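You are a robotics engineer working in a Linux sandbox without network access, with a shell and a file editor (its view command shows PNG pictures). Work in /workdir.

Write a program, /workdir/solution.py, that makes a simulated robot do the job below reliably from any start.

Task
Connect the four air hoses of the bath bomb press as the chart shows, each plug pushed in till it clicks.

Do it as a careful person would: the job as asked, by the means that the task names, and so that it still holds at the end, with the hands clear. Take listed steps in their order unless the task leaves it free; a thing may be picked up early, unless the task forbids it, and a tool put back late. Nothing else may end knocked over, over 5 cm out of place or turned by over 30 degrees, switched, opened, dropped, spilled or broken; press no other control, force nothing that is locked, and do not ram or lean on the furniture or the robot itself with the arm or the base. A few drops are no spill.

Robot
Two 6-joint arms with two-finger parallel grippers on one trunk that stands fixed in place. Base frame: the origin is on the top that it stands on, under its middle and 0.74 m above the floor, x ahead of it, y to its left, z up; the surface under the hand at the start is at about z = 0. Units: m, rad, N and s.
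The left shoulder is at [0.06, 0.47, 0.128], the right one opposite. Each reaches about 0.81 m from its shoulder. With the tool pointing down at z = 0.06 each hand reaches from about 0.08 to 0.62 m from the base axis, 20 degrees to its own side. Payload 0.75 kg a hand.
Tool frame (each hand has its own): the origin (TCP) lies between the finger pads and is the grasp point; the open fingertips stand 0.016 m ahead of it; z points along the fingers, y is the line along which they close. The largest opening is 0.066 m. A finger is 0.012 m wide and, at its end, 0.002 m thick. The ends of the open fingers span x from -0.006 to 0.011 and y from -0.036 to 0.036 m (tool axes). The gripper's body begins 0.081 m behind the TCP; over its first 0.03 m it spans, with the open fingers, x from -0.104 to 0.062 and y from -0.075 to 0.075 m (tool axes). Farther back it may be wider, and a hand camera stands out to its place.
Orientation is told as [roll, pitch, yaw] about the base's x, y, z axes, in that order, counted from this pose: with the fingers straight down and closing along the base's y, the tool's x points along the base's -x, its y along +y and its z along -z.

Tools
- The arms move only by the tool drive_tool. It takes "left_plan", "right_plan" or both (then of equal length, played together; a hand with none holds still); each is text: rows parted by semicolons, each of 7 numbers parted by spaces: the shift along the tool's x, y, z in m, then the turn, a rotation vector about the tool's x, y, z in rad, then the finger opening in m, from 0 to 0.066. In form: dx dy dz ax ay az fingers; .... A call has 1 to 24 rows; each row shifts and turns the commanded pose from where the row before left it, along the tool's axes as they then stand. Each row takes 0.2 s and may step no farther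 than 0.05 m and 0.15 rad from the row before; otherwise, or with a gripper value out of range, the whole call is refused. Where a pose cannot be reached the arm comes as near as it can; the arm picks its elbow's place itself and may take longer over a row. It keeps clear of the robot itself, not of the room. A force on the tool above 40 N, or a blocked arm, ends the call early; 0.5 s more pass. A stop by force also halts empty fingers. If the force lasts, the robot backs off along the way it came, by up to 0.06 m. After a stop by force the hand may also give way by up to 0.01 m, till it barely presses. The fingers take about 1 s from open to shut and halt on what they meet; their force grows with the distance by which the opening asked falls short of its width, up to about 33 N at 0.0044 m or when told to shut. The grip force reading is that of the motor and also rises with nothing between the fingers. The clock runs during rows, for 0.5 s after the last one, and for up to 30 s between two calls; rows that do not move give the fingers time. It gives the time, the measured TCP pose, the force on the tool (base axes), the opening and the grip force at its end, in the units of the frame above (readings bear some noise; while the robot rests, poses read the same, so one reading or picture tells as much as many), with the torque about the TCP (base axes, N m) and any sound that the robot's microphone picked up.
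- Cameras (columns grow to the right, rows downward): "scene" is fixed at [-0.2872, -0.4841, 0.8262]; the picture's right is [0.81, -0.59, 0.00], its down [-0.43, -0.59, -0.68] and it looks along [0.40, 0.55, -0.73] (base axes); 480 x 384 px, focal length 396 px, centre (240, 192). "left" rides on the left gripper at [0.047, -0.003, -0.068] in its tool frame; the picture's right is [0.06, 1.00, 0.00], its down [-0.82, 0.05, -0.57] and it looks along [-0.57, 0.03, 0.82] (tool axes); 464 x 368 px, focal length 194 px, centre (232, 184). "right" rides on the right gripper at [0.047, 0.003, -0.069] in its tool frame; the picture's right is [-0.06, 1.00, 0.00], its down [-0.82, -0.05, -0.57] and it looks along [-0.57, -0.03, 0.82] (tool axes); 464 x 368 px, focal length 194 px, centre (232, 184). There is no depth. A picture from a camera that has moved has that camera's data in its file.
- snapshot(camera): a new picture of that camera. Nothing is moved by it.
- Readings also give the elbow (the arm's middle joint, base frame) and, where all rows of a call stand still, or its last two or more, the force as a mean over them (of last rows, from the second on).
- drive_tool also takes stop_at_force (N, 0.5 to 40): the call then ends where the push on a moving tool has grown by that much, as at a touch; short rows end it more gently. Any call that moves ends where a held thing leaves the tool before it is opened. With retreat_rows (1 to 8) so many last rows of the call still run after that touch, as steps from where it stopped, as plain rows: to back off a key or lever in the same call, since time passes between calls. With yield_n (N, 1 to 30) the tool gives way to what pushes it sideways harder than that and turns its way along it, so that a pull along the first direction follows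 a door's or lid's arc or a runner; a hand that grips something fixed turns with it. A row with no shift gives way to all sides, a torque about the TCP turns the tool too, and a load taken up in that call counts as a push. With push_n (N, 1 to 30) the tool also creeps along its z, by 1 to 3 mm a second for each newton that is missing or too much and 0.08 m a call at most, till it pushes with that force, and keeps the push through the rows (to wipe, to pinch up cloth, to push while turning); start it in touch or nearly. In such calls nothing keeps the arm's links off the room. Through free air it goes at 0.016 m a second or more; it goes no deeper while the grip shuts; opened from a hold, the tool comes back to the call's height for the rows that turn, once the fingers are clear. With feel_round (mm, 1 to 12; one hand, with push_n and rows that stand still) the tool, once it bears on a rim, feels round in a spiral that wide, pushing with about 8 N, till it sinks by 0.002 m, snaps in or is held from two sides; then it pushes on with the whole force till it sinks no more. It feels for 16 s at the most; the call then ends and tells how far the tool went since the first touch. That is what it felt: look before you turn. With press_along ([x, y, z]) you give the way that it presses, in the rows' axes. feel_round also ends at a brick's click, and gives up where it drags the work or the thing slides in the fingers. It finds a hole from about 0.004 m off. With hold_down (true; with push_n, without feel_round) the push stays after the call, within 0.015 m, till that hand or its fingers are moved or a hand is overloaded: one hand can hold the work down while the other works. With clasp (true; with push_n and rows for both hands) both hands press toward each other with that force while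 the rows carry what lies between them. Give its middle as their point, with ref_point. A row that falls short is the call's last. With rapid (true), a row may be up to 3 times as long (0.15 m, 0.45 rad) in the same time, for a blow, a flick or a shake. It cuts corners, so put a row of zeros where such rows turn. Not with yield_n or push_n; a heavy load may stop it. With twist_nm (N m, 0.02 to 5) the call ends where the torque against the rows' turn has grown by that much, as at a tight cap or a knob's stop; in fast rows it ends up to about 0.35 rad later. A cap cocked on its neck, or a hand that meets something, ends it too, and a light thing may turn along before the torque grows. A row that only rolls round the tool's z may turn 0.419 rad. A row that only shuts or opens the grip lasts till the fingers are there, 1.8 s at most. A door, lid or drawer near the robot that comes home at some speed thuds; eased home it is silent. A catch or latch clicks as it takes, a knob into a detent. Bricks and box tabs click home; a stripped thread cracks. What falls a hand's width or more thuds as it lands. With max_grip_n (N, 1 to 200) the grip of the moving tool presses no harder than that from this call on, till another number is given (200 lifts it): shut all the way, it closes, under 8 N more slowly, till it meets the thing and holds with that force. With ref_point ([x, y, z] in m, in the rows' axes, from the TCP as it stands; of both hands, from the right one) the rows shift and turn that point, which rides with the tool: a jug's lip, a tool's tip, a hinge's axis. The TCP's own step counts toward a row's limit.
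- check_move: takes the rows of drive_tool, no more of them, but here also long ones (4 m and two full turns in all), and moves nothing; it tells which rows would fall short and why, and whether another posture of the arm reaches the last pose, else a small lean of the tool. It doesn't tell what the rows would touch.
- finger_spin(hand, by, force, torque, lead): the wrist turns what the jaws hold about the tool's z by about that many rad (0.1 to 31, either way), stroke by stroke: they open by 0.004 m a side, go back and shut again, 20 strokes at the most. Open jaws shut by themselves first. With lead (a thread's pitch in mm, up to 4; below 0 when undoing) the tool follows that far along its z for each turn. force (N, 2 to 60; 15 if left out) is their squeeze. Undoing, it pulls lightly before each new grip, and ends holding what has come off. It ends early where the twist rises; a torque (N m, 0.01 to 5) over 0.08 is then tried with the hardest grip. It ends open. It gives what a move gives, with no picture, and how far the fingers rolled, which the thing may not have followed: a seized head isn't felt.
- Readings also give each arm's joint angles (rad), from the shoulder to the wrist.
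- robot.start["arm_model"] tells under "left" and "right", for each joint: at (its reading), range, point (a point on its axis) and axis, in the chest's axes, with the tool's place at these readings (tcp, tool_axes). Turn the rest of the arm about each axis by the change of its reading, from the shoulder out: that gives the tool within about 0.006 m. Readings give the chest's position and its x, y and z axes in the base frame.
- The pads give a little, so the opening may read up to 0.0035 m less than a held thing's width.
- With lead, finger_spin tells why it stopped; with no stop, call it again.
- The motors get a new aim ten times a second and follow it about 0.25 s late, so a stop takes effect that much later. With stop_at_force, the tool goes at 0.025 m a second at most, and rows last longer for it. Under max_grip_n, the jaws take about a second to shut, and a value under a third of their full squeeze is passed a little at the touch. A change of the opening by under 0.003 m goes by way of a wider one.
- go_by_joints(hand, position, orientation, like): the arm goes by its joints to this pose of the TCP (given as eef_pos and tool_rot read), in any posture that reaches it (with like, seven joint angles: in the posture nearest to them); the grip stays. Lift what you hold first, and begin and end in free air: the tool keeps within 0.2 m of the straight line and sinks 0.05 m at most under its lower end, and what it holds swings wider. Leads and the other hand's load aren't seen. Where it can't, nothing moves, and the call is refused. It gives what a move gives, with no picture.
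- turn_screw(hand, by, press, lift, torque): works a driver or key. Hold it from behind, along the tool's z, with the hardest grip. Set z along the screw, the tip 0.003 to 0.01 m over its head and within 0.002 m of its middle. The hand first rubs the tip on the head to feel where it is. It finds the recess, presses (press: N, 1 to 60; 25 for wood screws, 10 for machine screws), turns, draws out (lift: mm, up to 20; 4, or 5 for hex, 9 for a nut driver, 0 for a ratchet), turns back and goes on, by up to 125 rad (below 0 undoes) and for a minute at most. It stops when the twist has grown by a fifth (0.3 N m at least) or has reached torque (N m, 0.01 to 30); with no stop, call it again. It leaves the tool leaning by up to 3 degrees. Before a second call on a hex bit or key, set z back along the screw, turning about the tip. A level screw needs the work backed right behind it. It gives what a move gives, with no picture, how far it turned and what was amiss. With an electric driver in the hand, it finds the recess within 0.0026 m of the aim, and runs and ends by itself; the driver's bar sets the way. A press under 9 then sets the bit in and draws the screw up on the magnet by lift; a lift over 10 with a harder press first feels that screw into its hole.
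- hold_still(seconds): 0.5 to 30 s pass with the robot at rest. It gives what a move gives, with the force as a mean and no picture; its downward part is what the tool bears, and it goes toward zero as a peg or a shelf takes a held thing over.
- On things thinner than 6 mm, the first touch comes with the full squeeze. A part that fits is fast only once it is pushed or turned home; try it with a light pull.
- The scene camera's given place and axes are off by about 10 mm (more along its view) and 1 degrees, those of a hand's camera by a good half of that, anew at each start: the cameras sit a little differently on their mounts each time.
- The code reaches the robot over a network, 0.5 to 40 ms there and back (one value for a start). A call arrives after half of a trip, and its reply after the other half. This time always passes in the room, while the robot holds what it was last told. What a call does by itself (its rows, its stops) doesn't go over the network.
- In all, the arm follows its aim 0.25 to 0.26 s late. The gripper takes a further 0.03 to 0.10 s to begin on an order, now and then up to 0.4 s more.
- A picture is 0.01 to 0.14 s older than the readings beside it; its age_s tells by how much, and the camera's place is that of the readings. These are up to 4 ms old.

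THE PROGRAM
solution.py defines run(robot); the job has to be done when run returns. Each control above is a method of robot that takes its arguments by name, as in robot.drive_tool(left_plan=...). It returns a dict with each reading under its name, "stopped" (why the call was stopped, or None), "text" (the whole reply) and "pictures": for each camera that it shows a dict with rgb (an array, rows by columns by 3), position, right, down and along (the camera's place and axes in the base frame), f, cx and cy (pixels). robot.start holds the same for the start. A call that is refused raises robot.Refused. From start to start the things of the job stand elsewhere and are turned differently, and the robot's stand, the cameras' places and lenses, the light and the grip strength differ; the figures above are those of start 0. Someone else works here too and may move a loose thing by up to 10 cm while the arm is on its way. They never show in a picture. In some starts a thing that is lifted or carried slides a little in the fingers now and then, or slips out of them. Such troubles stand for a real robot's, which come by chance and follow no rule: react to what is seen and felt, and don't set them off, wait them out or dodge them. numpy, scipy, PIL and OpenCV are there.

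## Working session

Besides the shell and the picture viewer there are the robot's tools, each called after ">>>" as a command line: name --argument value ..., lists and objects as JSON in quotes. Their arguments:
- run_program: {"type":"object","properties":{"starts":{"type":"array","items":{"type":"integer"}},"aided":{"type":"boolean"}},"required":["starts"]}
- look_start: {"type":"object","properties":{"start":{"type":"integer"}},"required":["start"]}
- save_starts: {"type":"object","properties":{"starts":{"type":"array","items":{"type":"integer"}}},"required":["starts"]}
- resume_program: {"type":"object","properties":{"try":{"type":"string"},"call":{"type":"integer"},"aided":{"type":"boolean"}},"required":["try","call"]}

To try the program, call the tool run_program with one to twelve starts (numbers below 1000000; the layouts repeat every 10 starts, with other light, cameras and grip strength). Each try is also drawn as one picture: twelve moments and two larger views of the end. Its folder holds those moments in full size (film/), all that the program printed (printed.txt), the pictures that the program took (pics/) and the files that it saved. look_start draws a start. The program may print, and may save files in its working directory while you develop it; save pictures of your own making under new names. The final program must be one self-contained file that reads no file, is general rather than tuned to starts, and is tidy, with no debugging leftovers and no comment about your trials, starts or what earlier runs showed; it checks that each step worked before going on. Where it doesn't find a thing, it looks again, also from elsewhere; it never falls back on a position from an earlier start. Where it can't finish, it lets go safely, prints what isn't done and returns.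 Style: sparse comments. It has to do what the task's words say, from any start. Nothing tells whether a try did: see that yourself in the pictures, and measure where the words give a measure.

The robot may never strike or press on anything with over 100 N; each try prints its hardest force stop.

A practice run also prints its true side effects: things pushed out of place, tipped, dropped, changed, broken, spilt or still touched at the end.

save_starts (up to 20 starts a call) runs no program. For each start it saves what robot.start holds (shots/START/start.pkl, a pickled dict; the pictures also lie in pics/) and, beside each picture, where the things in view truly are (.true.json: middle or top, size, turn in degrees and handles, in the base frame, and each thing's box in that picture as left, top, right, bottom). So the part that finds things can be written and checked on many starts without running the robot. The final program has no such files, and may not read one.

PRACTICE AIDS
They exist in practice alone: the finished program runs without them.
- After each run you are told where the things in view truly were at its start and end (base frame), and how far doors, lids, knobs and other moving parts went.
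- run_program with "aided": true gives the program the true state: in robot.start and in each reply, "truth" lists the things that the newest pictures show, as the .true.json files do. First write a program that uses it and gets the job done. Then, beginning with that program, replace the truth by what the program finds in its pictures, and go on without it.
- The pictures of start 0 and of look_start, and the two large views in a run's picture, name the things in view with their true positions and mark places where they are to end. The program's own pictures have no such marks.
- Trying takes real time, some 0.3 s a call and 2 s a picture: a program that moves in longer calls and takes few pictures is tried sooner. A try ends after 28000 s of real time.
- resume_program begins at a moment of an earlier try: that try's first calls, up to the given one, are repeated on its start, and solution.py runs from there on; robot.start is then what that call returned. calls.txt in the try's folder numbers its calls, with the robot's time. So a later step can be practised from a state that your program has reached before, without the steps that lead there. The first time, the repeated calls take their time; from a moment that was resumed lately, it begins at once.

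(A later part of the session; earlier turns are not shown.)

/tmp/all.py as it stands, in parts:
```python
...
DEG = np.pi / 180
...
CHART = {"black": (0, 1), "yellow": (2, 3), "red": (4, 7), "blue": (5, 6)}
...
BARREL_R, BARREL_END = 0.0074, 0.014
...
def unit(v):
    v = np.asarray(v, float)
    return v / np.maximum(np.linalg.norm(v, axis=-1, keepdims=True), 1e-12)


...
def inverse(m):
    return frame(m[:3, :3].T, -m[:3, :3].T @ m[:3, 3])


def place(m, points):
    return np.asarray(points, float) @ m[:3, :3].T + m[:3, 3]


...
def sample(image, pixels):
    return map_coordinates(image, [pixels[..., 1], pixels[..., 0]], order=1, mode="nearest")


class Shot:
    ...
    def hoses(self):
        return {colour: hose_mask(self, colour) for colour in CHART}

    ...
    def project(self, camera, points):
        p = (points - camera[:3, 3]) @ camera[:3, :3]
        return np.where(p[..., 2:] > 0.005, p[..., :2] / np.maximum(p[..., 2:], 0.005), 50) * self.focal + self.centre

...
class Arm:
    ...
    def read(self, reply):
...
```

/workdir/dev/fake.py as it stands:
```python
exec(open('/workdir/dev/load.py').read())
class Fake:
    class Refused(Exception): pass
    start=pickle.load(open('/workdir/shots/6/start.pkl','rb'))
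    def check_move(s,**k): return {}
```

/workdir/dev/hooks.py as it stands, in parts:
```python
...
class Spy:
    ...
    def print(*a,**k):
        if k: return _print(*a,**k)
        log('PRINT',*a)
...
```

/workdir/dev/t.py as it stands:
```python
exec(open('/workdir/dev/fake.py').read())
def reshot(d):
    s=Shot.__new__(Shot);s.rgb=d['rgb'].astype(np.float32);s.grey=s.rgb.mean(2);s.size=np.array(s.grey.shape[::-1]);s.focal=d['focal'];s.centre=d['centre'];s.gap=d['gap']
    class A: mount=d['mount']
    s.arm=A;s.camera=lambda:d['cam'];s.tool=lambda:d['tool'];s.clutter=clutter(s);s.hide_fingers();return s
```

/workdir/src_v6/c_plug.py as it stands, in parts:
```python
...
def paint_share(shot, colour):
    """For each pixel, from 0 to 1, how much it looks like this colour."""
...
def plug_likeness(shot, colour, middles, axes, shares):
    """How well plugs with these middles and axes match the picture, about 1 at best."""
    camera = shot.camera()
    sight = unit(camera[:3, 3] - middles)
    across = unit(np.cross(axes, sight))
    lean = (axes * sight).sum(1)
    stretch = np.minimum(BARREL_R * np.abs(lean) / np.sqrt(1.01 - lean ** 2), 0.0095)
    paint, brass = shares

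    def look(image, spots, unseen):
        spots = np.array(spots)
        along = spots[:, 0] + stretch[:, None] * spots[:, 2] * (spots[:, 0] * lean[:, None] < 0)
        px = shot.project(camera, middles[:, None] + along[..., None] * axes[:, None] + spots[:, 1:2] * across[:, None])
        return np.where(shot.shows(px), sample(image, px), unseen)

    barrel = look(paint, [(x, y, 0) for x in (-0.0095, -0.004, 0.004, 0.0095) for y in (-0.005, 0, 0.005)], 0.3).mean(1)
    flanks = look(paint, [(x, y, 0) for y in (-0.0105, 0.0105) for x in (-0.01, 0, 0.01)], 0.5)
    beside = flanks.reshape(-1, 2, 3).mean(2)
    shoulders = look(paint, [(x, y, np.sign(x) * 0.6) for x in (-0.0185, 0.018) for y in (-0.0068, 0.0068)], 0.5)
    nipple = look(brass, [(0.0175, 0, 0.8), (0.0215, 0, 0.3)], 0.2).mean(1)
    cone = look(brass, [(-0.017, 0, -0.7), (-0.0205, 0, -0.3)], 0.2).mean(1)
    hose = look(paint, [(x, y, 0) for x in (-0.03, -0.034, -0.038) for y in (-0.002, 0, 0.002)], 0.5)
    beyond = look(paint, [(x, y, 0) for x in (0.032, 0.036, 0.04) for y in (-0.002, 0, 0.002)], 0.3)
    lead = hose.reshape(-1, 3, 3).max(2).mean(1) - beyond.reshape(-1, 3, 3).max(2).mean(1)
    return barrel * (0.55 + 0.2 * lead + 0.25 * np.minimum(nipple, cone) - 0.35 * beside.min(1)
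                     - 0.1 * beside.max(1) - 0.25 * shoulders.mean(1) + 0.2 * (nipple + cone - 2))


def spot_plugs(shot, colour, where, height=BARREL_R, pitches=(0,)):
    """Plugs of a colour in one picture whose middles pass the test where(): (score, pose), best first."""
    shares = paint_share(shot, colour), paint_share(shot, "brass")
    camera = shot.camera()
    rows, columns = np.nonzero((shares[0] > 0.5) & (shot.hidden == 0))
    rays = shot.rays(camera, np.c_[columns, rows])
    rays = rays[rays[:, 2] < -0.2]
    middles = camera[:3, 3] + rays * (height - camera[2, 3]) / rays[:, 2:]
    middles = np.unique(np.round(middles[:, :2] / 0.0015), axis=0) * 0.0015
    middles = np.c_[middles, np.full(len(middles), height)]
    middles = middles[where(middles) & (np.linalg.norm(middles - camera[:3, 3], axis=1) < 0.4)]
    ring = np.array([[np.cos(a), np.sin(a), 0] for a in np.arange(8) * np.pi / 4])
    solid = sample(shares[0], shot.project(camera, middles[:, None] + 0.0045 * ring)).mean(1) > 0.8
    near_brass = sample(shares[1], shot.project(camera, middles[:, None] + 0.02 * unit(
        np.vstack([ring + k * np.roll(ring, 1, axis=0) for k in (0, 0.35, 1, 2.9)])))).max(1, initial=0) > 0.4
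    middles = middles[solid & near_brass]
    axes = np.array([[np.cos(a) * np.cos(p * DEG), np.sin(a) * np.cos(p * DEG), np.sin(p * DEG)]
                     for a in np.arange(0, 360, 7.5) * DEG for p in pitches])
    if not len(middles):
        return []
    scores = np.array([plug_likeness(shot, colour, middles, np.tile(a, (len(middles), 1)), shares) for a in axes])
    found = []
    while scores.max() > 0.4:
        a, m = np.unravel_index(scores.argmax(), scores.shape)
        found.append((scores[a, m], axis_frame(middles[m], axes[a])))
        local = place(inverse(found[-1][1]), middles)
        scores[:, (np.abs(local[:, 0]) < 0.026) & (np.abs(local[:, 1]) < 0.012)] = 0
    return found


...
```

View /workdir/dev/a.png

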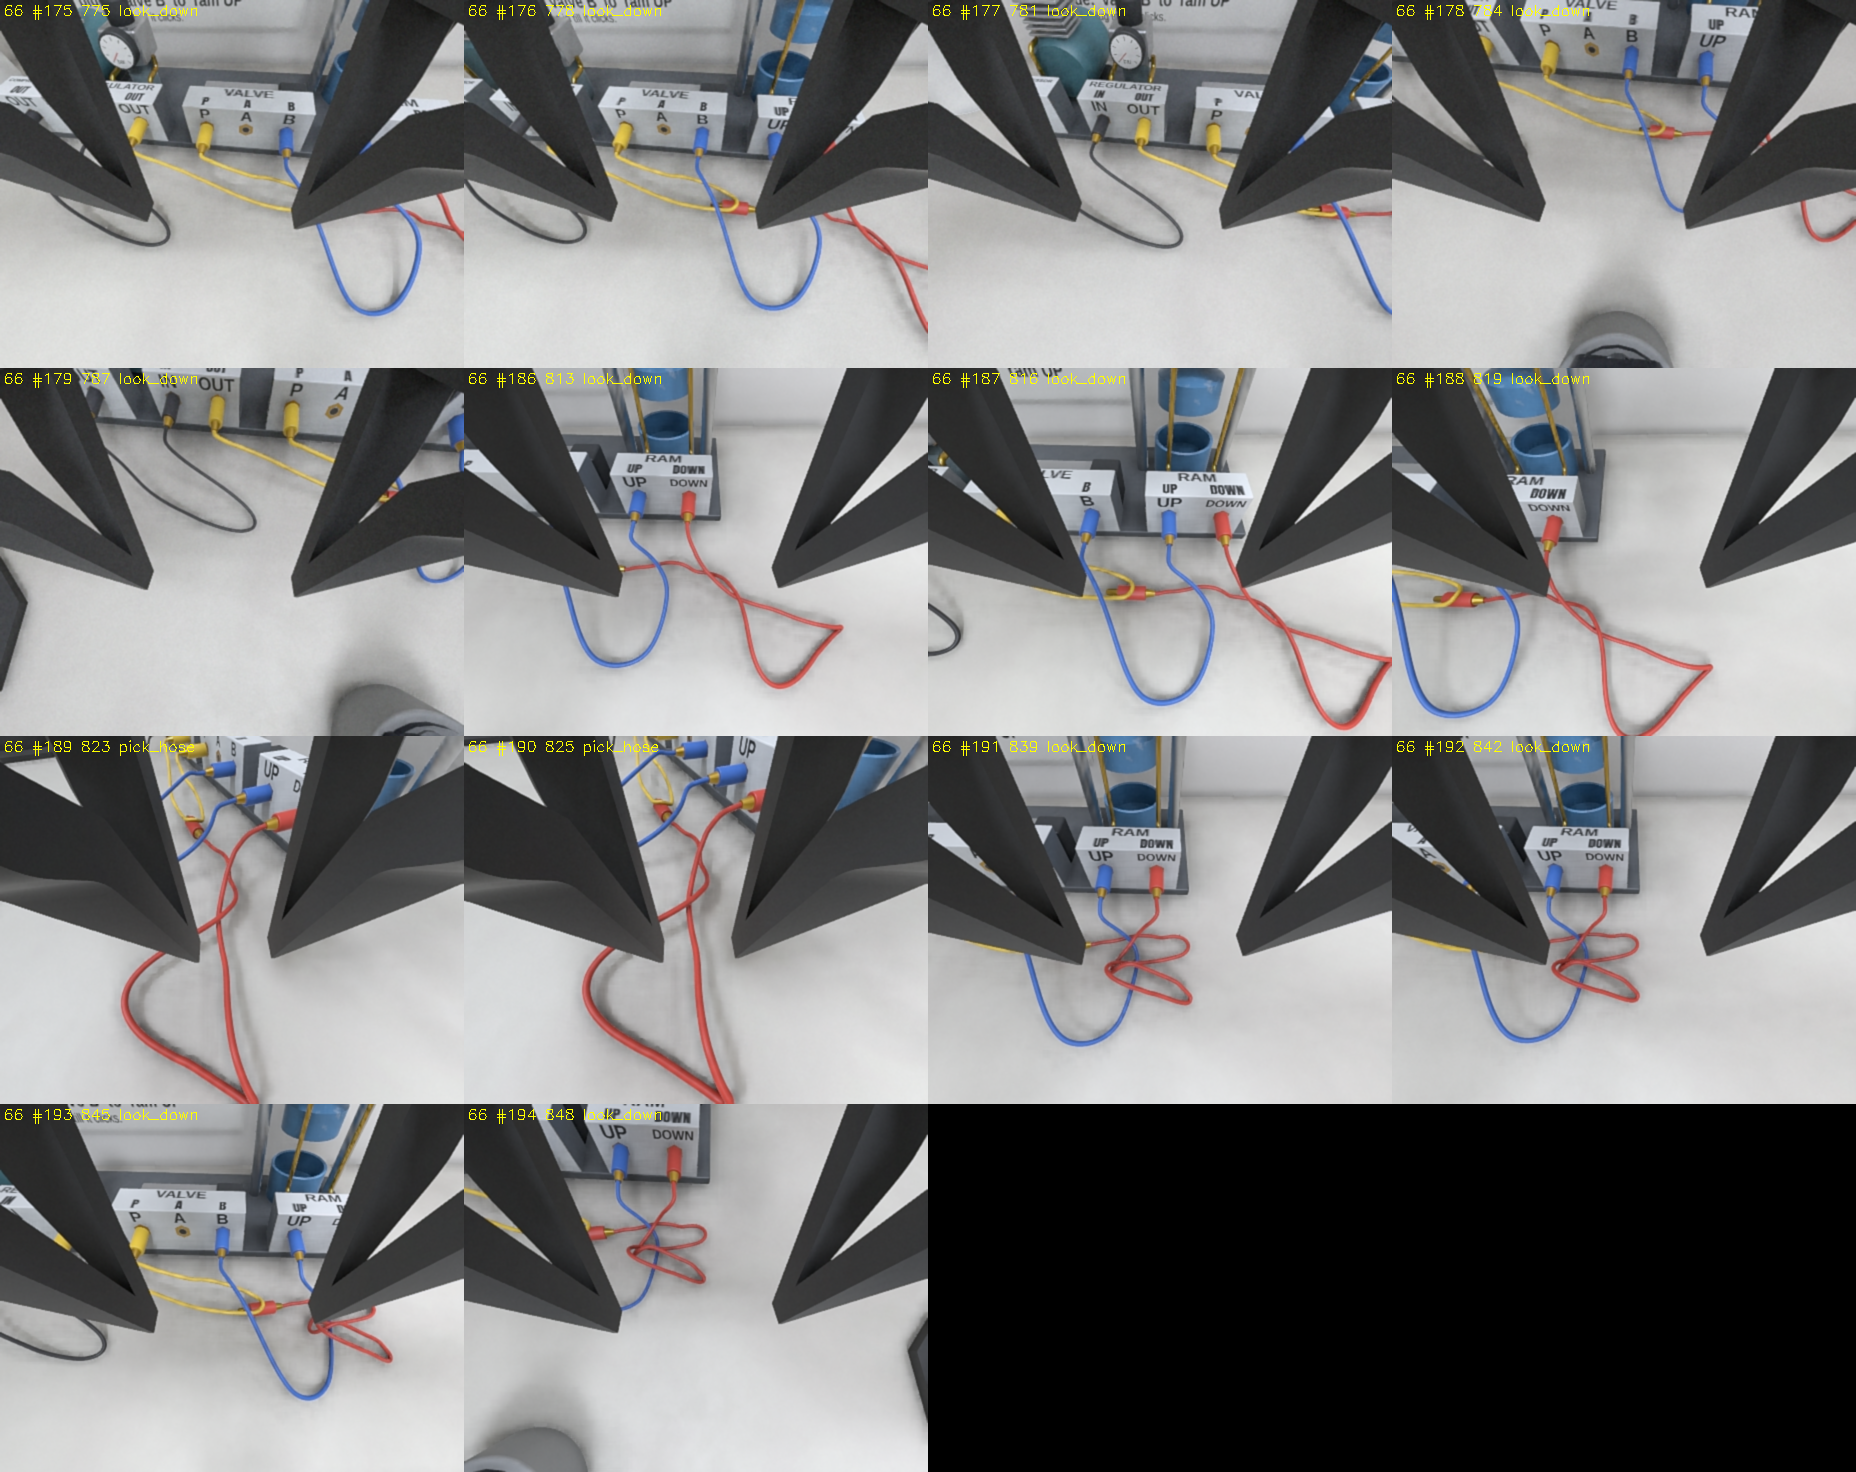

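```bash
cd /workdir; python3 - <<'E'
def sub(p,pairs):
    s=open(p).read()
    for a,b in pairs:
        assert s.count(a)==1,(a,s.count(a))
        s=s.replace(a,b)
    open(p,'w').write(s)
s=open('src/c_plug.py').read()
old=s[s.index('def spot_plugs('):s.index('    if not len(middles):')]
sub('src/c_plug.py',[
('    paint, brass = shares\n','    paint, body, brass = shares\n'),
('barrel = look(paint, [','barrel = look(body, ['),
(old,'''def spot_plugs(shot, colour, where, cover=()):
    """Lying plugs whose middles pass where(), best first: (score, pose). Hoses in cover may hide a part."""
    paint, brass = paint_share(shot, colour), paint_share(shot, "brass")
    body = np.max([paint] + [0.85 * cv2.dilate(shot.hoses[other], np.ones((3, 3))) for other in cover], axis=0)
    shares, camera = (paint, body, brass), shot.camera()
    rows, columns = np.nonzero((body > 0.5) & (shot.hidden == 0))
    rays = shot.rays(camera, np.c_[columns, rows])
    rays = rays[rays[:, 2] < -0.2]
    middles = camera[:3, 3] + rays * (BARREL_R - camera[2, 3]) / rays[:, 2:]
    middles = np.unique(np.round(middles[:, :2] / 0.0015), axis=0) * 0.0015
    middles = np.c_[middles, np.full(len(middles), BARREL_R)]
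    middles = middles[where(middles) & (np.linalg.norm(middles - camera[:3, 3], axis=1) < 0.4)]
    ring = np.array([[np.cos(a), np.sin(a), 0] for a in np.arange(8) * np.pi / 4])
    core = shot.project(camera, middles[:, None] + 0.0045 * ring)
    solid = (sample(body, core).mean(1) > 0.8) & (sample(paint, core).mean(1) > 0.3)
    near_brass = sample(brass, shot.project(camera, middles[:, None] + 0.02 * unit(
        np.vstack([ring + k * np.roll(ring, 1, axis=0) for k in (0, 0.35, 1, 2.9)])))).max(1, initial=0) > 0.4
    middles = middles[solid & near_brass]
    axes = np.array([[np.cos(a), np.sin(a), 0] for a in np.arange(0, 360, 7.5) * DEG])
'''),
])
E
cat > dev/cover.py <<'E'
exec(open('/workdir/dev/t.py').read())
np.set_printoptions(precision=0)
def spots(d,c,cover):
    s=reshot(d);back=inverse(d['P'])
    def where(m):
        l=place(back,m);return (l[:,0]<-.05)
    return [('%.2f'%sc,(p[:2,3]*1e3).round().tolist(),round(np.arctan2(p[1,0],p[0,0])/DEG)) for sc,p in spot_plugs(s,c,where,[o for o in CHART if o!=c] if cover else ())][:2]
SH=pickle.load(open('/workdir/runs/030_start120566/shots.pkl','rb'))
for k in list(range(175,186))+list(range(191,202)): print(k,spots(SH[k],'red',0),spots(SH[k],'red',1))
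for r in sorted(glob.glob('/workdir/runs/030_*')+glob.glob('/workdir/runs/028_*')):
    if '120566' in r: continue
    SH=pickle.load(open(r+'/shots.pkl','rb'))
    o=[]
    for d in SH[-8::2]:
        for c in CHART:
            a,b=spots(d,c,0),spots(d,c,1)
            if b and float(b[0][0])>.5: o.append((c,a[0][0] if a else None,b[0][0]))
    print(r[-10:],o)
E
python3 dev/cover.py
```

```text
175 [] []
176 [] []
177 [] []
178 [('0.50', [242.0, -44.0], 90)] [('0.50', [242.0, -44.0], 90)]
179 [] []
180 [] []
181 [] []
182 [] []
183 [] []
184 [] []
185 [] []
191 [] []
192 [] []
193 [] [('0.41', [243.0, -24.0], 105)]
194 [] []
195 [] []
196 [('0.45', [240.0, -44.0], 98)] [('0.45', [240.0, -44.0], 98)]
197 [] []
198 [] []
199 [] []
200 [] []
201 [] []
8_start120 []
8_start121 [('black', None, '0.56'), ('yellow', None, '0.52')]
8_start122 []
8_start123 [('black', None, '0.51'), ('yellow', None, '0.56')]
8_start124 []
8_start125 []
8_start126 []
8_start127 []
8_start128 []
8_start129 []
_start2839 []
start33384 []
_start4475 []
_start5170 [('yellow', None, '0.52')]
_start6657 []
start70412 [('black', None, '0.51')]
_start8231 []
0_start913 []
start91748 []
```

```bash
cd /workdir; cat > dev/cover2.py <<'E'
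exec(open('/workdir/dev/t.py').read())
SH=pickle.load(open('/workdir/runs/030_start120566/shots.pkl','rb'))
ims=[]
for k in (178,187,193,196):
    s=reshot(SH[k]);c=s.project(s.camera(),np.array([[.239,-.034,.009]]))[0].round().astype(int)
    cut=lambda a:cv2.resize((np.clip(a if a.ndim==3 else np.dstack([a]*3),0,1)*255).astype(np.uint8)[max(c[1]-25,0):c[1]+25,max(c[0]-40,0):c[0]+40],(320,200),interpolation=cv2.INTER_NEAREST)
    ims.append(np.hstack([cut(s.rgb[...,::-1]*.85),cut(paint_share(s,'red')),cut(paint_share(s,'brass')),cut(s.hoses['yellow'])]))
cv2.imwrite('/workdir/dev/a.png',np.vstack(ims))
E
python3 dev/cover2.py
```

```text
(no output)
```

View /workdir/dev/a.png

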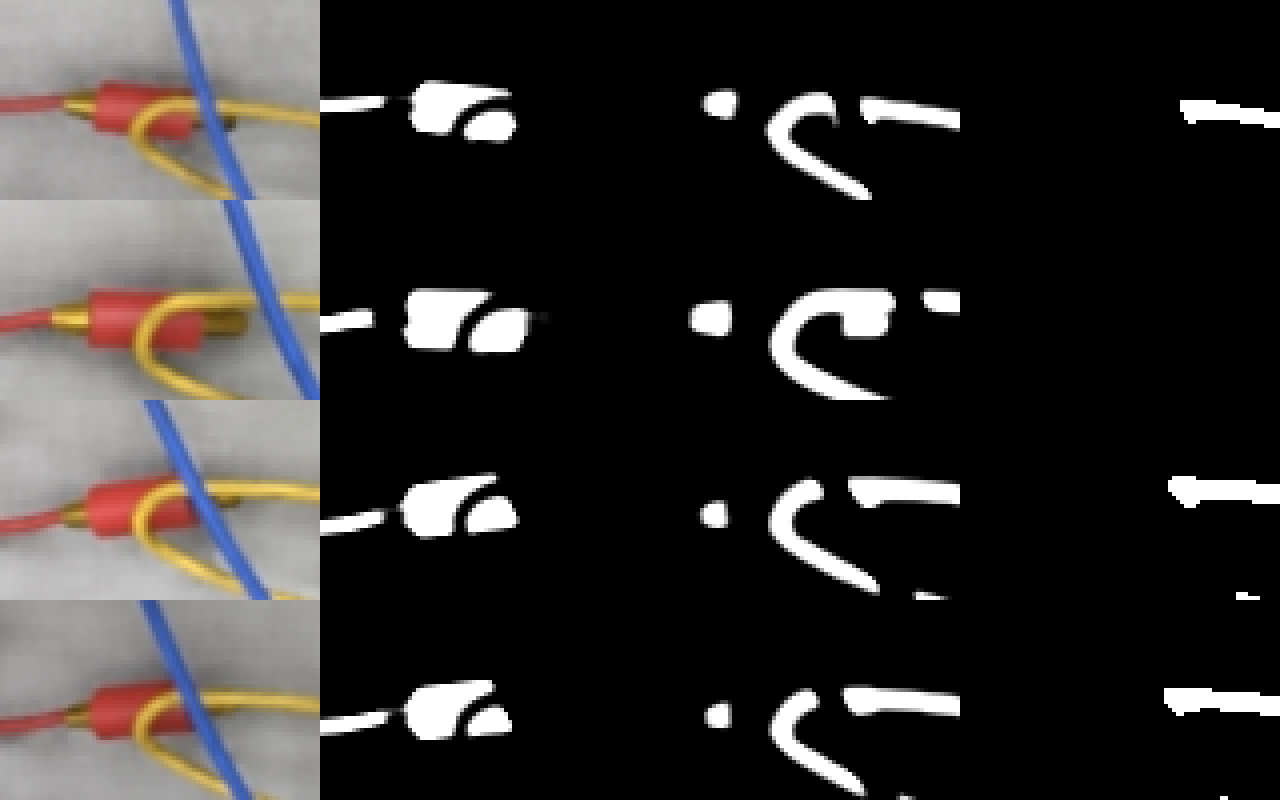

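```bash
cd /workdir && ls && wc -l src/*.py && diff -r src src_v6
```

```text
dev
pics
runs
shots
solution.py
src
src_v1
src_v2
src_v3
src_v4
src_v5
src_v6
start0
  173 src/a_base.py
  241 src/b_see.py
  228 src/c_plug.py
  168 src/d_arm.py
  651 src/e_job.py
 1461 total
diff -r src/c_plug.py src_v6/c_plug.py
85c85
<     paint, body, brass = shares
---
>     paint, brass = shares
93c93
<     barrel = look(body, [(x, y, 0) for x in (-0.0095, -0.004, 0.004, 0.0095) for y in (-0.005, 0, 0.005)], 0.3).mean(1)
---
>     barrel = look(paint, [(x, y, 0) for x in (-0.0095, -0.004, 0.004, 0.0095) for y in (-0.005, 0, 0.005)], 0.3).mean(1)
106,111c106,110
< def spot_plugs(shot, colour, where, cover=()):
<     """Lying plugs whose middles pass where(), best first: (score, pose). Hoses in cover may hide a part."""
<     paint, brass = paint_share(shot, colour), paint_share(shot, "brass")
<     body = np.max([paint] + [0.85 * cv2.dilate(shot.hoses[other], np.ones((3, 3))) for other in cover], axis=0)
<     shares, camera = (paint, body, brass), shot.camera()
<     rows, columns = np.nonzero((body > 0.5) & (shot.hidden == 0))
---
> def spot_plugs(shot, colour, where, height=BARREL_R, pitches=(0,)):
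>     """Plugs of a colour in one picture whose middles pass the test where(): (score, pose), best first."""
>     shares = paint_share(shot, colour), paint_share(shot, "brass")
>     camera = shot.camera()
>     rows, columns = np.nonzero((shares[0] > 0.5) & (shot.hidden == 0))
114c113
<     middles = camera[:3, 3] + rays * (BARREL_R - camera[2, 3]) / rays[:, 2:]
---
>     middles = camera[:3, 3] + rays * (height - camera[2, 3]) / rays[:, 2:]
116c115
<     middles = np.c_[middles, np.full(len(middles), BARREL_R)]
---
>     middles = np.c_[middles, np.full(len(middles), height)]
119,121c118,119
<     core = shot.project(camera, middles[:, None] + 0.0045 * ring)
<     solid = (sample(body, core).mean(1) > 0.8) & (sample(paint, core).mean(1) > 0.3)
<     near_brass = sample(brass, shot.project(camera, middles[:, None] + 0.02 * unit(
---
>     solid = sample(shares[0], shot.project(camera, middles[:, None] + 0.0045 * ring)).mean(1) > 0.8
>     near_brass = sample(shares[1], shot.project(camera, middles[:, None] + 0.02 * unit(
124c122,123
<     axes = np.array([[np.cos(a), np.sin(a), 0] for a in np.arange(0, 360, 7.5) * DEG])
---
>     axes = np.array([[np.cos(a) * np.cos(p * DEG), np.sin(a) * np.cos(p * DEG), np.sin(p * DEG)]
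>                      for a in np.arange(0, 360, 7.5) * DEG for p in pitches])
```

```bash
cd /workdir && cat src/a_base.py src/b_see.py
```

```text
"""Connects the four air hoses of the bath bomb press, guided by the hand cameras.

The arms are first calibrated on the press. Each plug is then found, freed if other hoses pin it,
picked up, lined up with its port, pushed till it clicks and tugged. Last, all ports are looked over.
"""
import itertools
from collections import namedtuple
from contextlib import suppress
from functools import cached_property

import cv2
import numpy as np
from scipy.ndimage import map_coordinates
from scipy.spatial.transform import Rotation

DEG = np.pi / 180
HANDS = ("left", "right")

# Press frame: origin on the table under the port faces, x into the faces, y to the left.
PORT_NAMES = ("compressor OUT", "regulator IN", "regulator OUT", "valve P", "valve A", "valve B",
              "ram UP", "ram DOWN")
PORTS = np.array([[0, y, 0.0455] for y in (0.225, 0.135, 0.085, 0.005, -0.040, -0.085, -0.165, -0.220)])
BLOCKS = ((0.256, 0.194), (0.159, 0.061), (0.029, -0.109), (-0.141, -0.244))
BLOCK_FOOT, NUT_R = 0.0155, 0.008
CHART = {"black": (0, 1), "yellow": (2, 3), "red": (4, 7), "blue": (5, 6)}
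HOSE_LENGTH = {"black": 0.36, "yellow": 0.36, "red": 0.5, "blue": 0.36}

# Plug frame: origin in the middle of the barrel, x toward the tip.
BARREL_R, BARREL_END = 0.0074, 0.014
NIPPLE_R, TIP = 0.0035, 0.026
CONE_R, TAIL_R, TAIL = 0.0049, 0.0028, -0.024
HOSE_R, HOME_DEPTH = 0.003, TIP - BARREL_END
PLUG_TOP = np.array([[x, y * (abs(x) < 0.012), 0.005 if abs(x) < 0.012 else 0.001]
                     for x in np.arange(-0.03, 0.024, 0.0025) for y in (-0.0035, 0, 0.0035)])
HOSE_TOP = np.linspace([-0.005, 0, 0], [0.005, 0, 0], 6)

# Outline of a shut finger as its hand's camera sees it, in the tool frame.
FINGER = np.array([[0.0161, 0.0177, -0.020], [0.0092, 0.0002, 0.0165],
                   [-0.0008, -0.0001, 0.0158], [-0.0176, 0.0046, -0.030]])
OPEN = 0.066

Sighting = namedtuple("Sighting", "score pose shot")
SURE = 0.82


def unit(v):
    v = np.asarray(v, float)
    return v / np.maximum(np.linalg.norm(v, axis=-1, keepdims=True), 1e-12)


def turn(vector):
    return cv2.Rodrigues(np.asarray(vector, float))[0]


def turn_vector(rot):
    return Rotation.from_matrix(rot).as_rotvec()


def frame(rot=None, at=(0, 0, 0)):
    m = np.eye(4)
    if rot is not None:
        m[:3, :3] = rot
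    m[:3, 3] = at
    return m


def nudge(six):
    return frame(turn(six[3:]), six[:3])


def inverse(m):
    return frame(m[:3, :3].T, -m[:3, :3].T @ m[:3, 3])


def place(m, points):
    return np.asarray(points, float) @ m[:3, :3].T + m[:3, 3]


def shifted(m, by):
    return frame(m[:3, :3], m[:3, 3] + by)


def swung(m, degrees):
    return m @ frame(turn([0, 0, degrees * DEG]))


def distance(a, b):
    return np.linalg.norm(a[:3, 3] - b[:3, 3])


def difference(a, b):
    return np.r_[a[:3, 3] - b[:3, 3], turn_vector(a[:3, :3] @ b[:3, :3].T)]


def squared_up(rot):
    u, _, v = np.linalg.svd(rot)
    return u @ v


def tool_rot(roll, pitch, yaw):
    return Rotation.from_euler("xyz", [roll, pitch, yaw]).as_matrix() * [-1, 1, -1]


def tool_pose(at, yaw, tilt):
    """Fingers down, then raised by tilt toward the heading yaw (degrees)."""
    return frame(tool_rot(0, -tilt * DEG, yaw * DEG), at)


def heading(pose):
    return np.arctan2(-pose[0, 1], pose[1, 1])


def wrapped(angle):
    return (angle + np.pi) % (2 * np.pi) - np.pi


def axis_frame(at, axis):
    x = unit(axis)
    y = unit(np.cross([1e-6, 0, 1], x))
    return frame(np.c_[x, y, np.cross(x, y)], at)


def robust_fit(residuals, x, spread, mean=0.0, steps=4, scale=1.0):
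    """Gauss-Newton with Cauchy weights and a Gaussian prior on x."""
    x, spread = np.array(x, float), np.asarray(spread, float)
    for _ in range(steps):
        r = residuals(x)
        jac = np.array([residuals(x + d) - r for d in np.eye(len(x)) * 1e-6]).T / 1e-6
        w = 1 / (1 + (r / scale) ** 2)
        x -= np.linalg.solve(jac.T @ (jac * w[:, None]) + np.diag(spread ** -2),
                             jac.T @ (w * r) + (x - mean) / spread ** 2)
    return x


class Chain:
    """Kinematics of one arm."""
    JOINTS = [0, 1, 3, 4, 5, 6]

    def __init__(self, start, hand):
        model, chest = start["arm_model"][hand], np.array(start["chest position"])
        self.at = np.array(model["at"])[self.JOINTS]
        self.points = np.array(model["point"])[self.JOINTS] + chest
        self.axes = unit(np.array(model["axis"])[self.JOINTS])
        self.limits = np.array(model["range"])[self.JOINTS]
        self.tool = frame(squared_up(np.array(model["tool_axes"]).T), model["tcp"] + chest)

    def links(self, q):
        rot, at, axes, points = np.eye(3), np.zeros(3), [], []
        for axis, point, angle in zip(self.axes, self.points, q - self.at):
            axes.append(rot @ axis)
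            points.append(rot @ point + at)
            rot = rot @ turn(axis * angle)
            at = points[-1] - rot @ point
        return frame(rot, at) @ self.tool, np.array(axes), np.array(points)

    def pose(self, q):
        return self.links(q)[0]

    def jacobian(self, q):
        pose, axes, points = self.links(q)
        return pose, np.vstack([np.cross(axes, pose[:3, 3] - points).T, axes.T])

    def solve(self, goal, q):
        """Joint angles near q that reach the goal, or None."""
        q = np.array(q, float)
        for _ in range(40):
            pose, jac = self.jacobian(q)
            miss = difference(goal, pose)
            if np.abs(miss).max() < 1e-5:
                return q
            step = np.linalg.solve(jac.T @ jac + 1e-5 * np.eye(6), jac.T @ miss)
            q += step * min(1, 0.4 / np.abs(step).max())
        return None


def sample(image, pixels):
    return map_coordinates(image, [pixels[..., 1], pixels[..., 0]], order=1, mode="nearest")


class Shot:
    """A hand camera's picture, white-balanced, with the arm's state."""

    def __init__(self, arm, picture, q, gap):
        self.arm, self.q, self.gap = arm, q, gap
        self.focal = picture["f"]
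        self.centre = np.array([picture["cx"], picture["cy"]]) - 0.5
        rgb = picture["rgb"].astype(np.float32)
        flat = cv2.GaussianBlur(rgb, (0, 0), 2)[::4, ::4].reshape(-1, 3)
        bright = flat[flat.sum(1) > 0.6 * np.percentile(flat.sum(1), 95)]
        self.rgb = cv2.GaussianBlur(rgb / np.median(bright, axis=0), (0, 0), 0.7)
        self.grey = self.rgb.mean(2)
        self.size = np.array(self.grey.shape[::-1])
        self.clutter = clutter(self)
        self.hide_fingers()

    @cached_property
    def hoses(self):
        return {colour: hose_mask(self, colour) for colour in CHART}

    def tool(self):
        return self.arm.true_pose(self.q)

    def camera(self):
        return self.tool() @ self.arm.mount

    def project(self, camera, points):
        p = (points - camera[:3, 3]) @ camera[:3, :3]
        return np.where(p[..., 2:] > 0.005, p[..., :2] / np.maximum(p[..., 2:], 0.005), 50) * self.focal + self.centre

    def rays(self, camera, pixels):
        flat = (np.asarray(pixels, float) - self.centre) / self.focal
        return unit(np.concatenate([flat, np.ones_like(flat[..., :1])], -1) @ camera[:3, :3].T)

    def hide_fingers(self):
        self.hidden = np.zeros(self.grey.shape, np.uint8)
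        bulge = [[0.032, 0.060, -0.035], [0.020, 0.028, -0.022]]
        for side in (1, -1):
            outline = (np.vstack([bulge, FINGER]) + [0, self.gap / 2, 0]) * [1, side, 1]
            px = self.project(self.arm.mount, outline)
            top = px[-1] + 9 * (px[-1] - px[-2])
            edge = self.centre[0] + side * 2000
            polygon = np.vstack([[edge, px[0, 1]], px, top, [edge, top[1]]])
            cv2.fillPoly(self.hidden, [polygon.round().astype(np.int32)], 1)
        self.hidden = cv2.dilate(self.hidden, np.ones((3, 3), np.uint8))

    def shows(self, pixels, despite_fingers=False):
        inside = ((pixels > 1) & (pixels < self.size - 2)).all(-1)
        at = np.clip(pixels.round().astype(int), 0, self.size - 1)
        return inside & (despite_fingers | (self.hidden[at[..., 1], at[..., 0]] == 0))

    def values(self, image, points, unseen):
        px = self.project(self.camera(), points)
        return np.where(self.shows(px), sample(image, px), unseen)

    def normals(self, camera, points, along, outward):
        px = self.project(camera, points)
        tangent = unit(self.project(camera, points + 1e-4 * along) - px)
        normal = tangent[:, ::-1] * [1, -1]
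        side = ((self.project(camera, points + 1e-4 * outward) - px) * normal).sum(1)
        return px, normal * np.where(side < 0, -1, 1)[:, None]

    def find_edges(self, image, pixels, normals, reach, least, despite_fingers=False):
        """Steepest rise of the image along each normal: whether there is one, and where."""
        steps = np.arange(-reach - 1, reach + 1.01, 0.25)
        line = pixels[:, None] + normals[:, None] * steps[:, None]
        profile = sample(image, line)
        rise = profile[:, 8:] - profile[:, :-8]
        shown = self.shows(line, despite_fingers)
        rise = np.where(shown[:, 8:] & shown[:, :-8], rise, -9)
        best = (rise * (1 - 0.3 * (steps[4:-4] / reach) ** 2)).argmax(1)
        rows, near = np.arange(len(pixels)), np.clip(best[:, None] + np.arange(-3, 4), 0, rise.shape[1] - 1)
        peak, around = rise[rows, best], rise[rows[:, None], near]
        weight = np.maximum(around - 0.8 * peak[:, None], 0) + 1e-9
        offset = (weight * steps[near + 4]).sum(1) / weight.sum(1)
        found = (peak > least) & (around.min(1) > -9) & (np.abs(offset) < reach - 0.3)
        return found, pixels + normals * offset[:, None]


def finger_samples(gap):
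    points, along, outward = [], [], []
    for side, (k, count) in itertools.product((1, -1), enumerate((14, 5, 14))):
        a, b = (FINGER[k:k + 2] + [0, gap / 2, 0]) * [1, side, 1]
        for t in np.linspace(0.12, 0.88, count):
            points.append(a + t * (b - a))
            along.append(b - a)
            outward.append([1, 0, 0] if k == 0 else [0, -side, 0])
    return np.array(points), np.array(along), np.array(outward, float)


def fit_mount(shots, told):
    """The camera's true place on its hand, from the outline of the fingers; None if not seen."""
    shot = shots[0]
    grey = np.mean([np.minimum(s.grey, 0.8) for s in shots], axis=0)
    points, along, outward = finger_samples(shot.gap)
    normals = shot.normals(told, points, along, outward)[1]
    x = np.zeros(6)
    for step, count, blur in ((0.002, 12, 3), (0.0007, 5, 1.5)):
        soft, side = cv2.GaussianBlur(grey, (0, 0), blur), step * np.arange(-count, count + 1)
        grid = x[:3] + np.array(list(itertools.product(side, side, 2 * side)))
        px = shot.project(np.eye(4), place(inverse(told), points)[None] - grid[:, None])
        rise = sample(soft, px + 2 * blur * normals) - sample(soft, px - 2 * blur * normals)
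        x[:3] = grid[rise.mean(1).argmax()]
    for reach in (5, 3, 2):
        px, normals = shot.normals(told @ nudge(x), points, along, outward)
        found, seen = shot.find_edges(grey, px, normals, reach, 0.08, True)
        x = robust_fit(lambda v: ((shot.project(told @ nudge(v), points) - seen) * normals).sum(1)[found] / 0.4,
                       x, [0.01] * 3 + [0.007] * 3, scale=reach)
    return told @ nudge(x) if found.mean() > 0.85 else None


def press_samples():
    """Points on the press's edges, with the edge's way, its bright side and its port (or -1)."""
    rows = []
    for left, right in BLOCKS:
        for y in np.arange(right + 0.005, left - 0.004, 0.006):
            rows.append([0, y, BLOCK_FOOT, 0, 1, 0, 0, 0, 1, -1])
        for (y, side), z in itertools.product(((left, -1), (right, 1)), np.arange(0.021, 0.063, 0.008)):
            if abs(y) < 0.24:
                rows.append([0, y, z, 0, 0, 1, 0, side, 0, -1])
    for k, port in enumerate(PORTS):
        for angle in np.arange(6) * 60 * DEG:
            out, along = np.array([[0, np.cos(angle), np.sin(angle)], [0, -np.sin(angle), np.cos(angle)]])
            for slide in (-0.002, 0.002):
                rows.append([*(port + NUT_R * out + slide * along), *along, *out, k])
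    rows = np.array(rows)
    return rows[:, :3], rows[:, 3:6], rows[:, 6:9], rows[:, 9].astype(int)


EDGES, EDGE_WAY, EDGE_BRIGHT, EDGE_PORT = press_samples()


def press_edges(shot, camera, reach):
    """Finds the press's edges near where a camera at this place in the press frame expects them."""
    px, normals = shot.normals(camera, EDGES, EDGE_WAY, EDGE_BRIGHT)
    view = camera[:3, 3] - EDGES
    facing = (unit(view)[:, 0] < -0.4) & (np.linalg.norm(view, axis=1) < 0.36) & shot.shows(px)
    found, seen = shot.find_edges(shot.rgb[..., 2], px, normals, reach, 0.07)
    inner = shot.rgb[..., 0] - shot.rgb[..., 2]
    found &= facing & ((EDGE_PORT < 0) | (sample(inner, seen - 1.2 * normals) > 0.07))
    return np.flatnonzero(found), seen[found], normals[found], facing


def edge_misses(shot, camera, edges):
    index, seen, normals, _ = edges
    return ((shot.project(camera, EDGES[index]) - seen) * normals).sum(1)


def find_nuts(shot):
    """Pixels of the ports' brass nuts: small brass blobs, darker in the middle, on a bright ground."""
    red, green, blue = shot.rgb.transpose(2, 0, 1)
    brass = ((red - blue) / (3 * shot.grey + 0.2) > 0.075) & (green > 0.55 * red) & (shot.hidden == 0)
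    nuts = []
    for outline in cv2.findContours(brass.astype(np.uint8), cv2.RETR_EXTERNAL, cv2.CHAIN_APPROX_NONE)[0]:
        m = cv2.moments(outline)
        if m["m00"] < 20 or m["m00"] < 0.85 * cv2.contourArea(cv2.convexHull(outline)):
            continue
        middle = np.array([m["m10"], m["m01"]]) / m["m00"]
        spokes = outline[:, 0] - middle
        ring = sample(red, middle + 0.7 * spokes)
        if sample(red, middle[None])[0] < 0.8 * np.percentile(ring, 25) and \
                np.median(sample(blue, middle + 1.4 * spokes)) > 0.35:
            nuts.append(middle)
    return np.array(nuts).reshape(-1, 2)


def press_frame(x, y, yaw):
    return frame(turn([0, 0, yaw]), [x, y, 0])


def match_nuts(shot):
    """Tells which port each nut is: (port numbers, pixels, press x, y and yaw), or None."""
    nuts, camera = find_nuts(shot), shot.camera()
    rays = shot.rays(camera, nuts)
    nuts, rays = nuts[rays[:, 2] < -0.1], rays[rays[:, 2] < -0.1]
    spots = (camera[:3, 3] + rays * (PORTS[0, 2] - camera[2, 3]) / rays[:, 2:])[:, :2]
    spread = np.r_[0.1, 0.2, 0.2, [0.006] * 3, [0.05] * 3]
    tried, results = set(), []
    for (a, b), (i, j) in itertools.product(itertools.permutations(range(len(nuts)), 2),
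                                            itertools.combinations(range(len(PORTS)), 2)):
        way = (spots[a] - spots[b]) / (PORTS[i, 1] - PORTS[j, 1])
        if not 0.65 < np.linalg.norm(way) < 1.5 or unit(way)[1] < 0.6:
            continue
        gaps = np.linalg.norm(spots[a] + np.outer(PORTS[:, 1] - PORTS[i, 1], way) - spots[:, None], axis=2)
        pairs = tuple((n, gaps[n].argmin()) for n in range(len(nuts)) if gaps[n].min() < 0.016)
        if len({p for _, p in pairs}) < max(3, len(pairs)) or pairs in tried:
            continue
        tried.add(pairs)
        seen, ports = nuts[[n for n, _ in pairs]], [p for _, p in pairs]
        guess = np.r_[spots[a] - PORTS[i, 1] * unit(way), np.arctan2(-way[0], way[1]), np.zeros(6)]

        def local(v):
            return inverse(press_frame(*v[:3])) @ camera @ nudge(v[3:])

        def misses(v):
            return (shot.project(local(v), PORTS[ports]) - seen).ravel() / 0.6

        x = robust_fit(misses, guess, spread, np.r_[guess[:2], np.zeros(7)], steps=6, scale=30)
        cost = (misses(x) ** 2).sum() + ((x / spread)[2:] ** 2).sum()
        edges = press_edges(shot, local(x), 5)
        support = (EDGE_PORT[edges[0]] < 0).sum() / max((edges[3] & (EDGE_PORT < 0)).sum(), 1)
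        results.append((12 * len(ports) - cost + 20 * support, ports, seen, x[:3]))
    results.sort(key=lambda r: -r[0])
    rivals = [r for r in results[1:] if np.linalg.norm(r[3][:2] - results[0][3][:2]) > 0.03]
    if not results or results[0][0] < 30 or (rivals and rivals[0][0] > results[0][0] - 8):
        return None
    return results[0][1:]


def calibrate(arms, shots, matches, press):
    """Fits the joints' zero errors and the press's place to the pictures; gives the press's frame."""
    each = np.r_[np.array([1.2, 0.7, 0.7, 3, 2, 4]) * DEG, [0.0007] * 3, [0.005] * 3]
    spread = np.r_[np.tile(each, len(arms)), 0.1, 0.1, 0.2]
    x = np.r_[np.concatenate([a.offsets for a in arms]), press[:2, 3], np.arctan2(press[1, 0], press[0, 0])]
    mean = np.r_[np.zeros(len(x) - 3), x[-3:]]

    def cameras(v):
        for k, arm in enumerate(arms):
            arm.offsets = v[12 * k:12 * k + 12].copy()
        back = inverse(press_frame(*v[-3:]))
        return [back @ s.camera() for s in shots]

    def nut_misses(v):
        return np.concatenate([(s.project(c, PORTS[m[0]]) - m[1]).ravel()
                               for s, c, m in zip(shots, cameras(v), matches) if m]) / 0.7

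    if any(matches):
        x = robust_fit(nut_misses, x, spread, mean, scale=50)
        x = robust_fit(nut_misses, x, spread, mean, scale=3)
    for reach in (5, 3, 2):
        edges = [press_edges(s, c, reach) for s, c in zip(shots, cameras(x))]
        x = robust_fit(lambda v: np.concatenate([edge_misses(*view) for view in zip(shots, cameras(v), edges)]),
                       x, spread, mean, steps=3, scale=reach / 3)
    cameras(x)
    return press_frame(*x[-3:])
```

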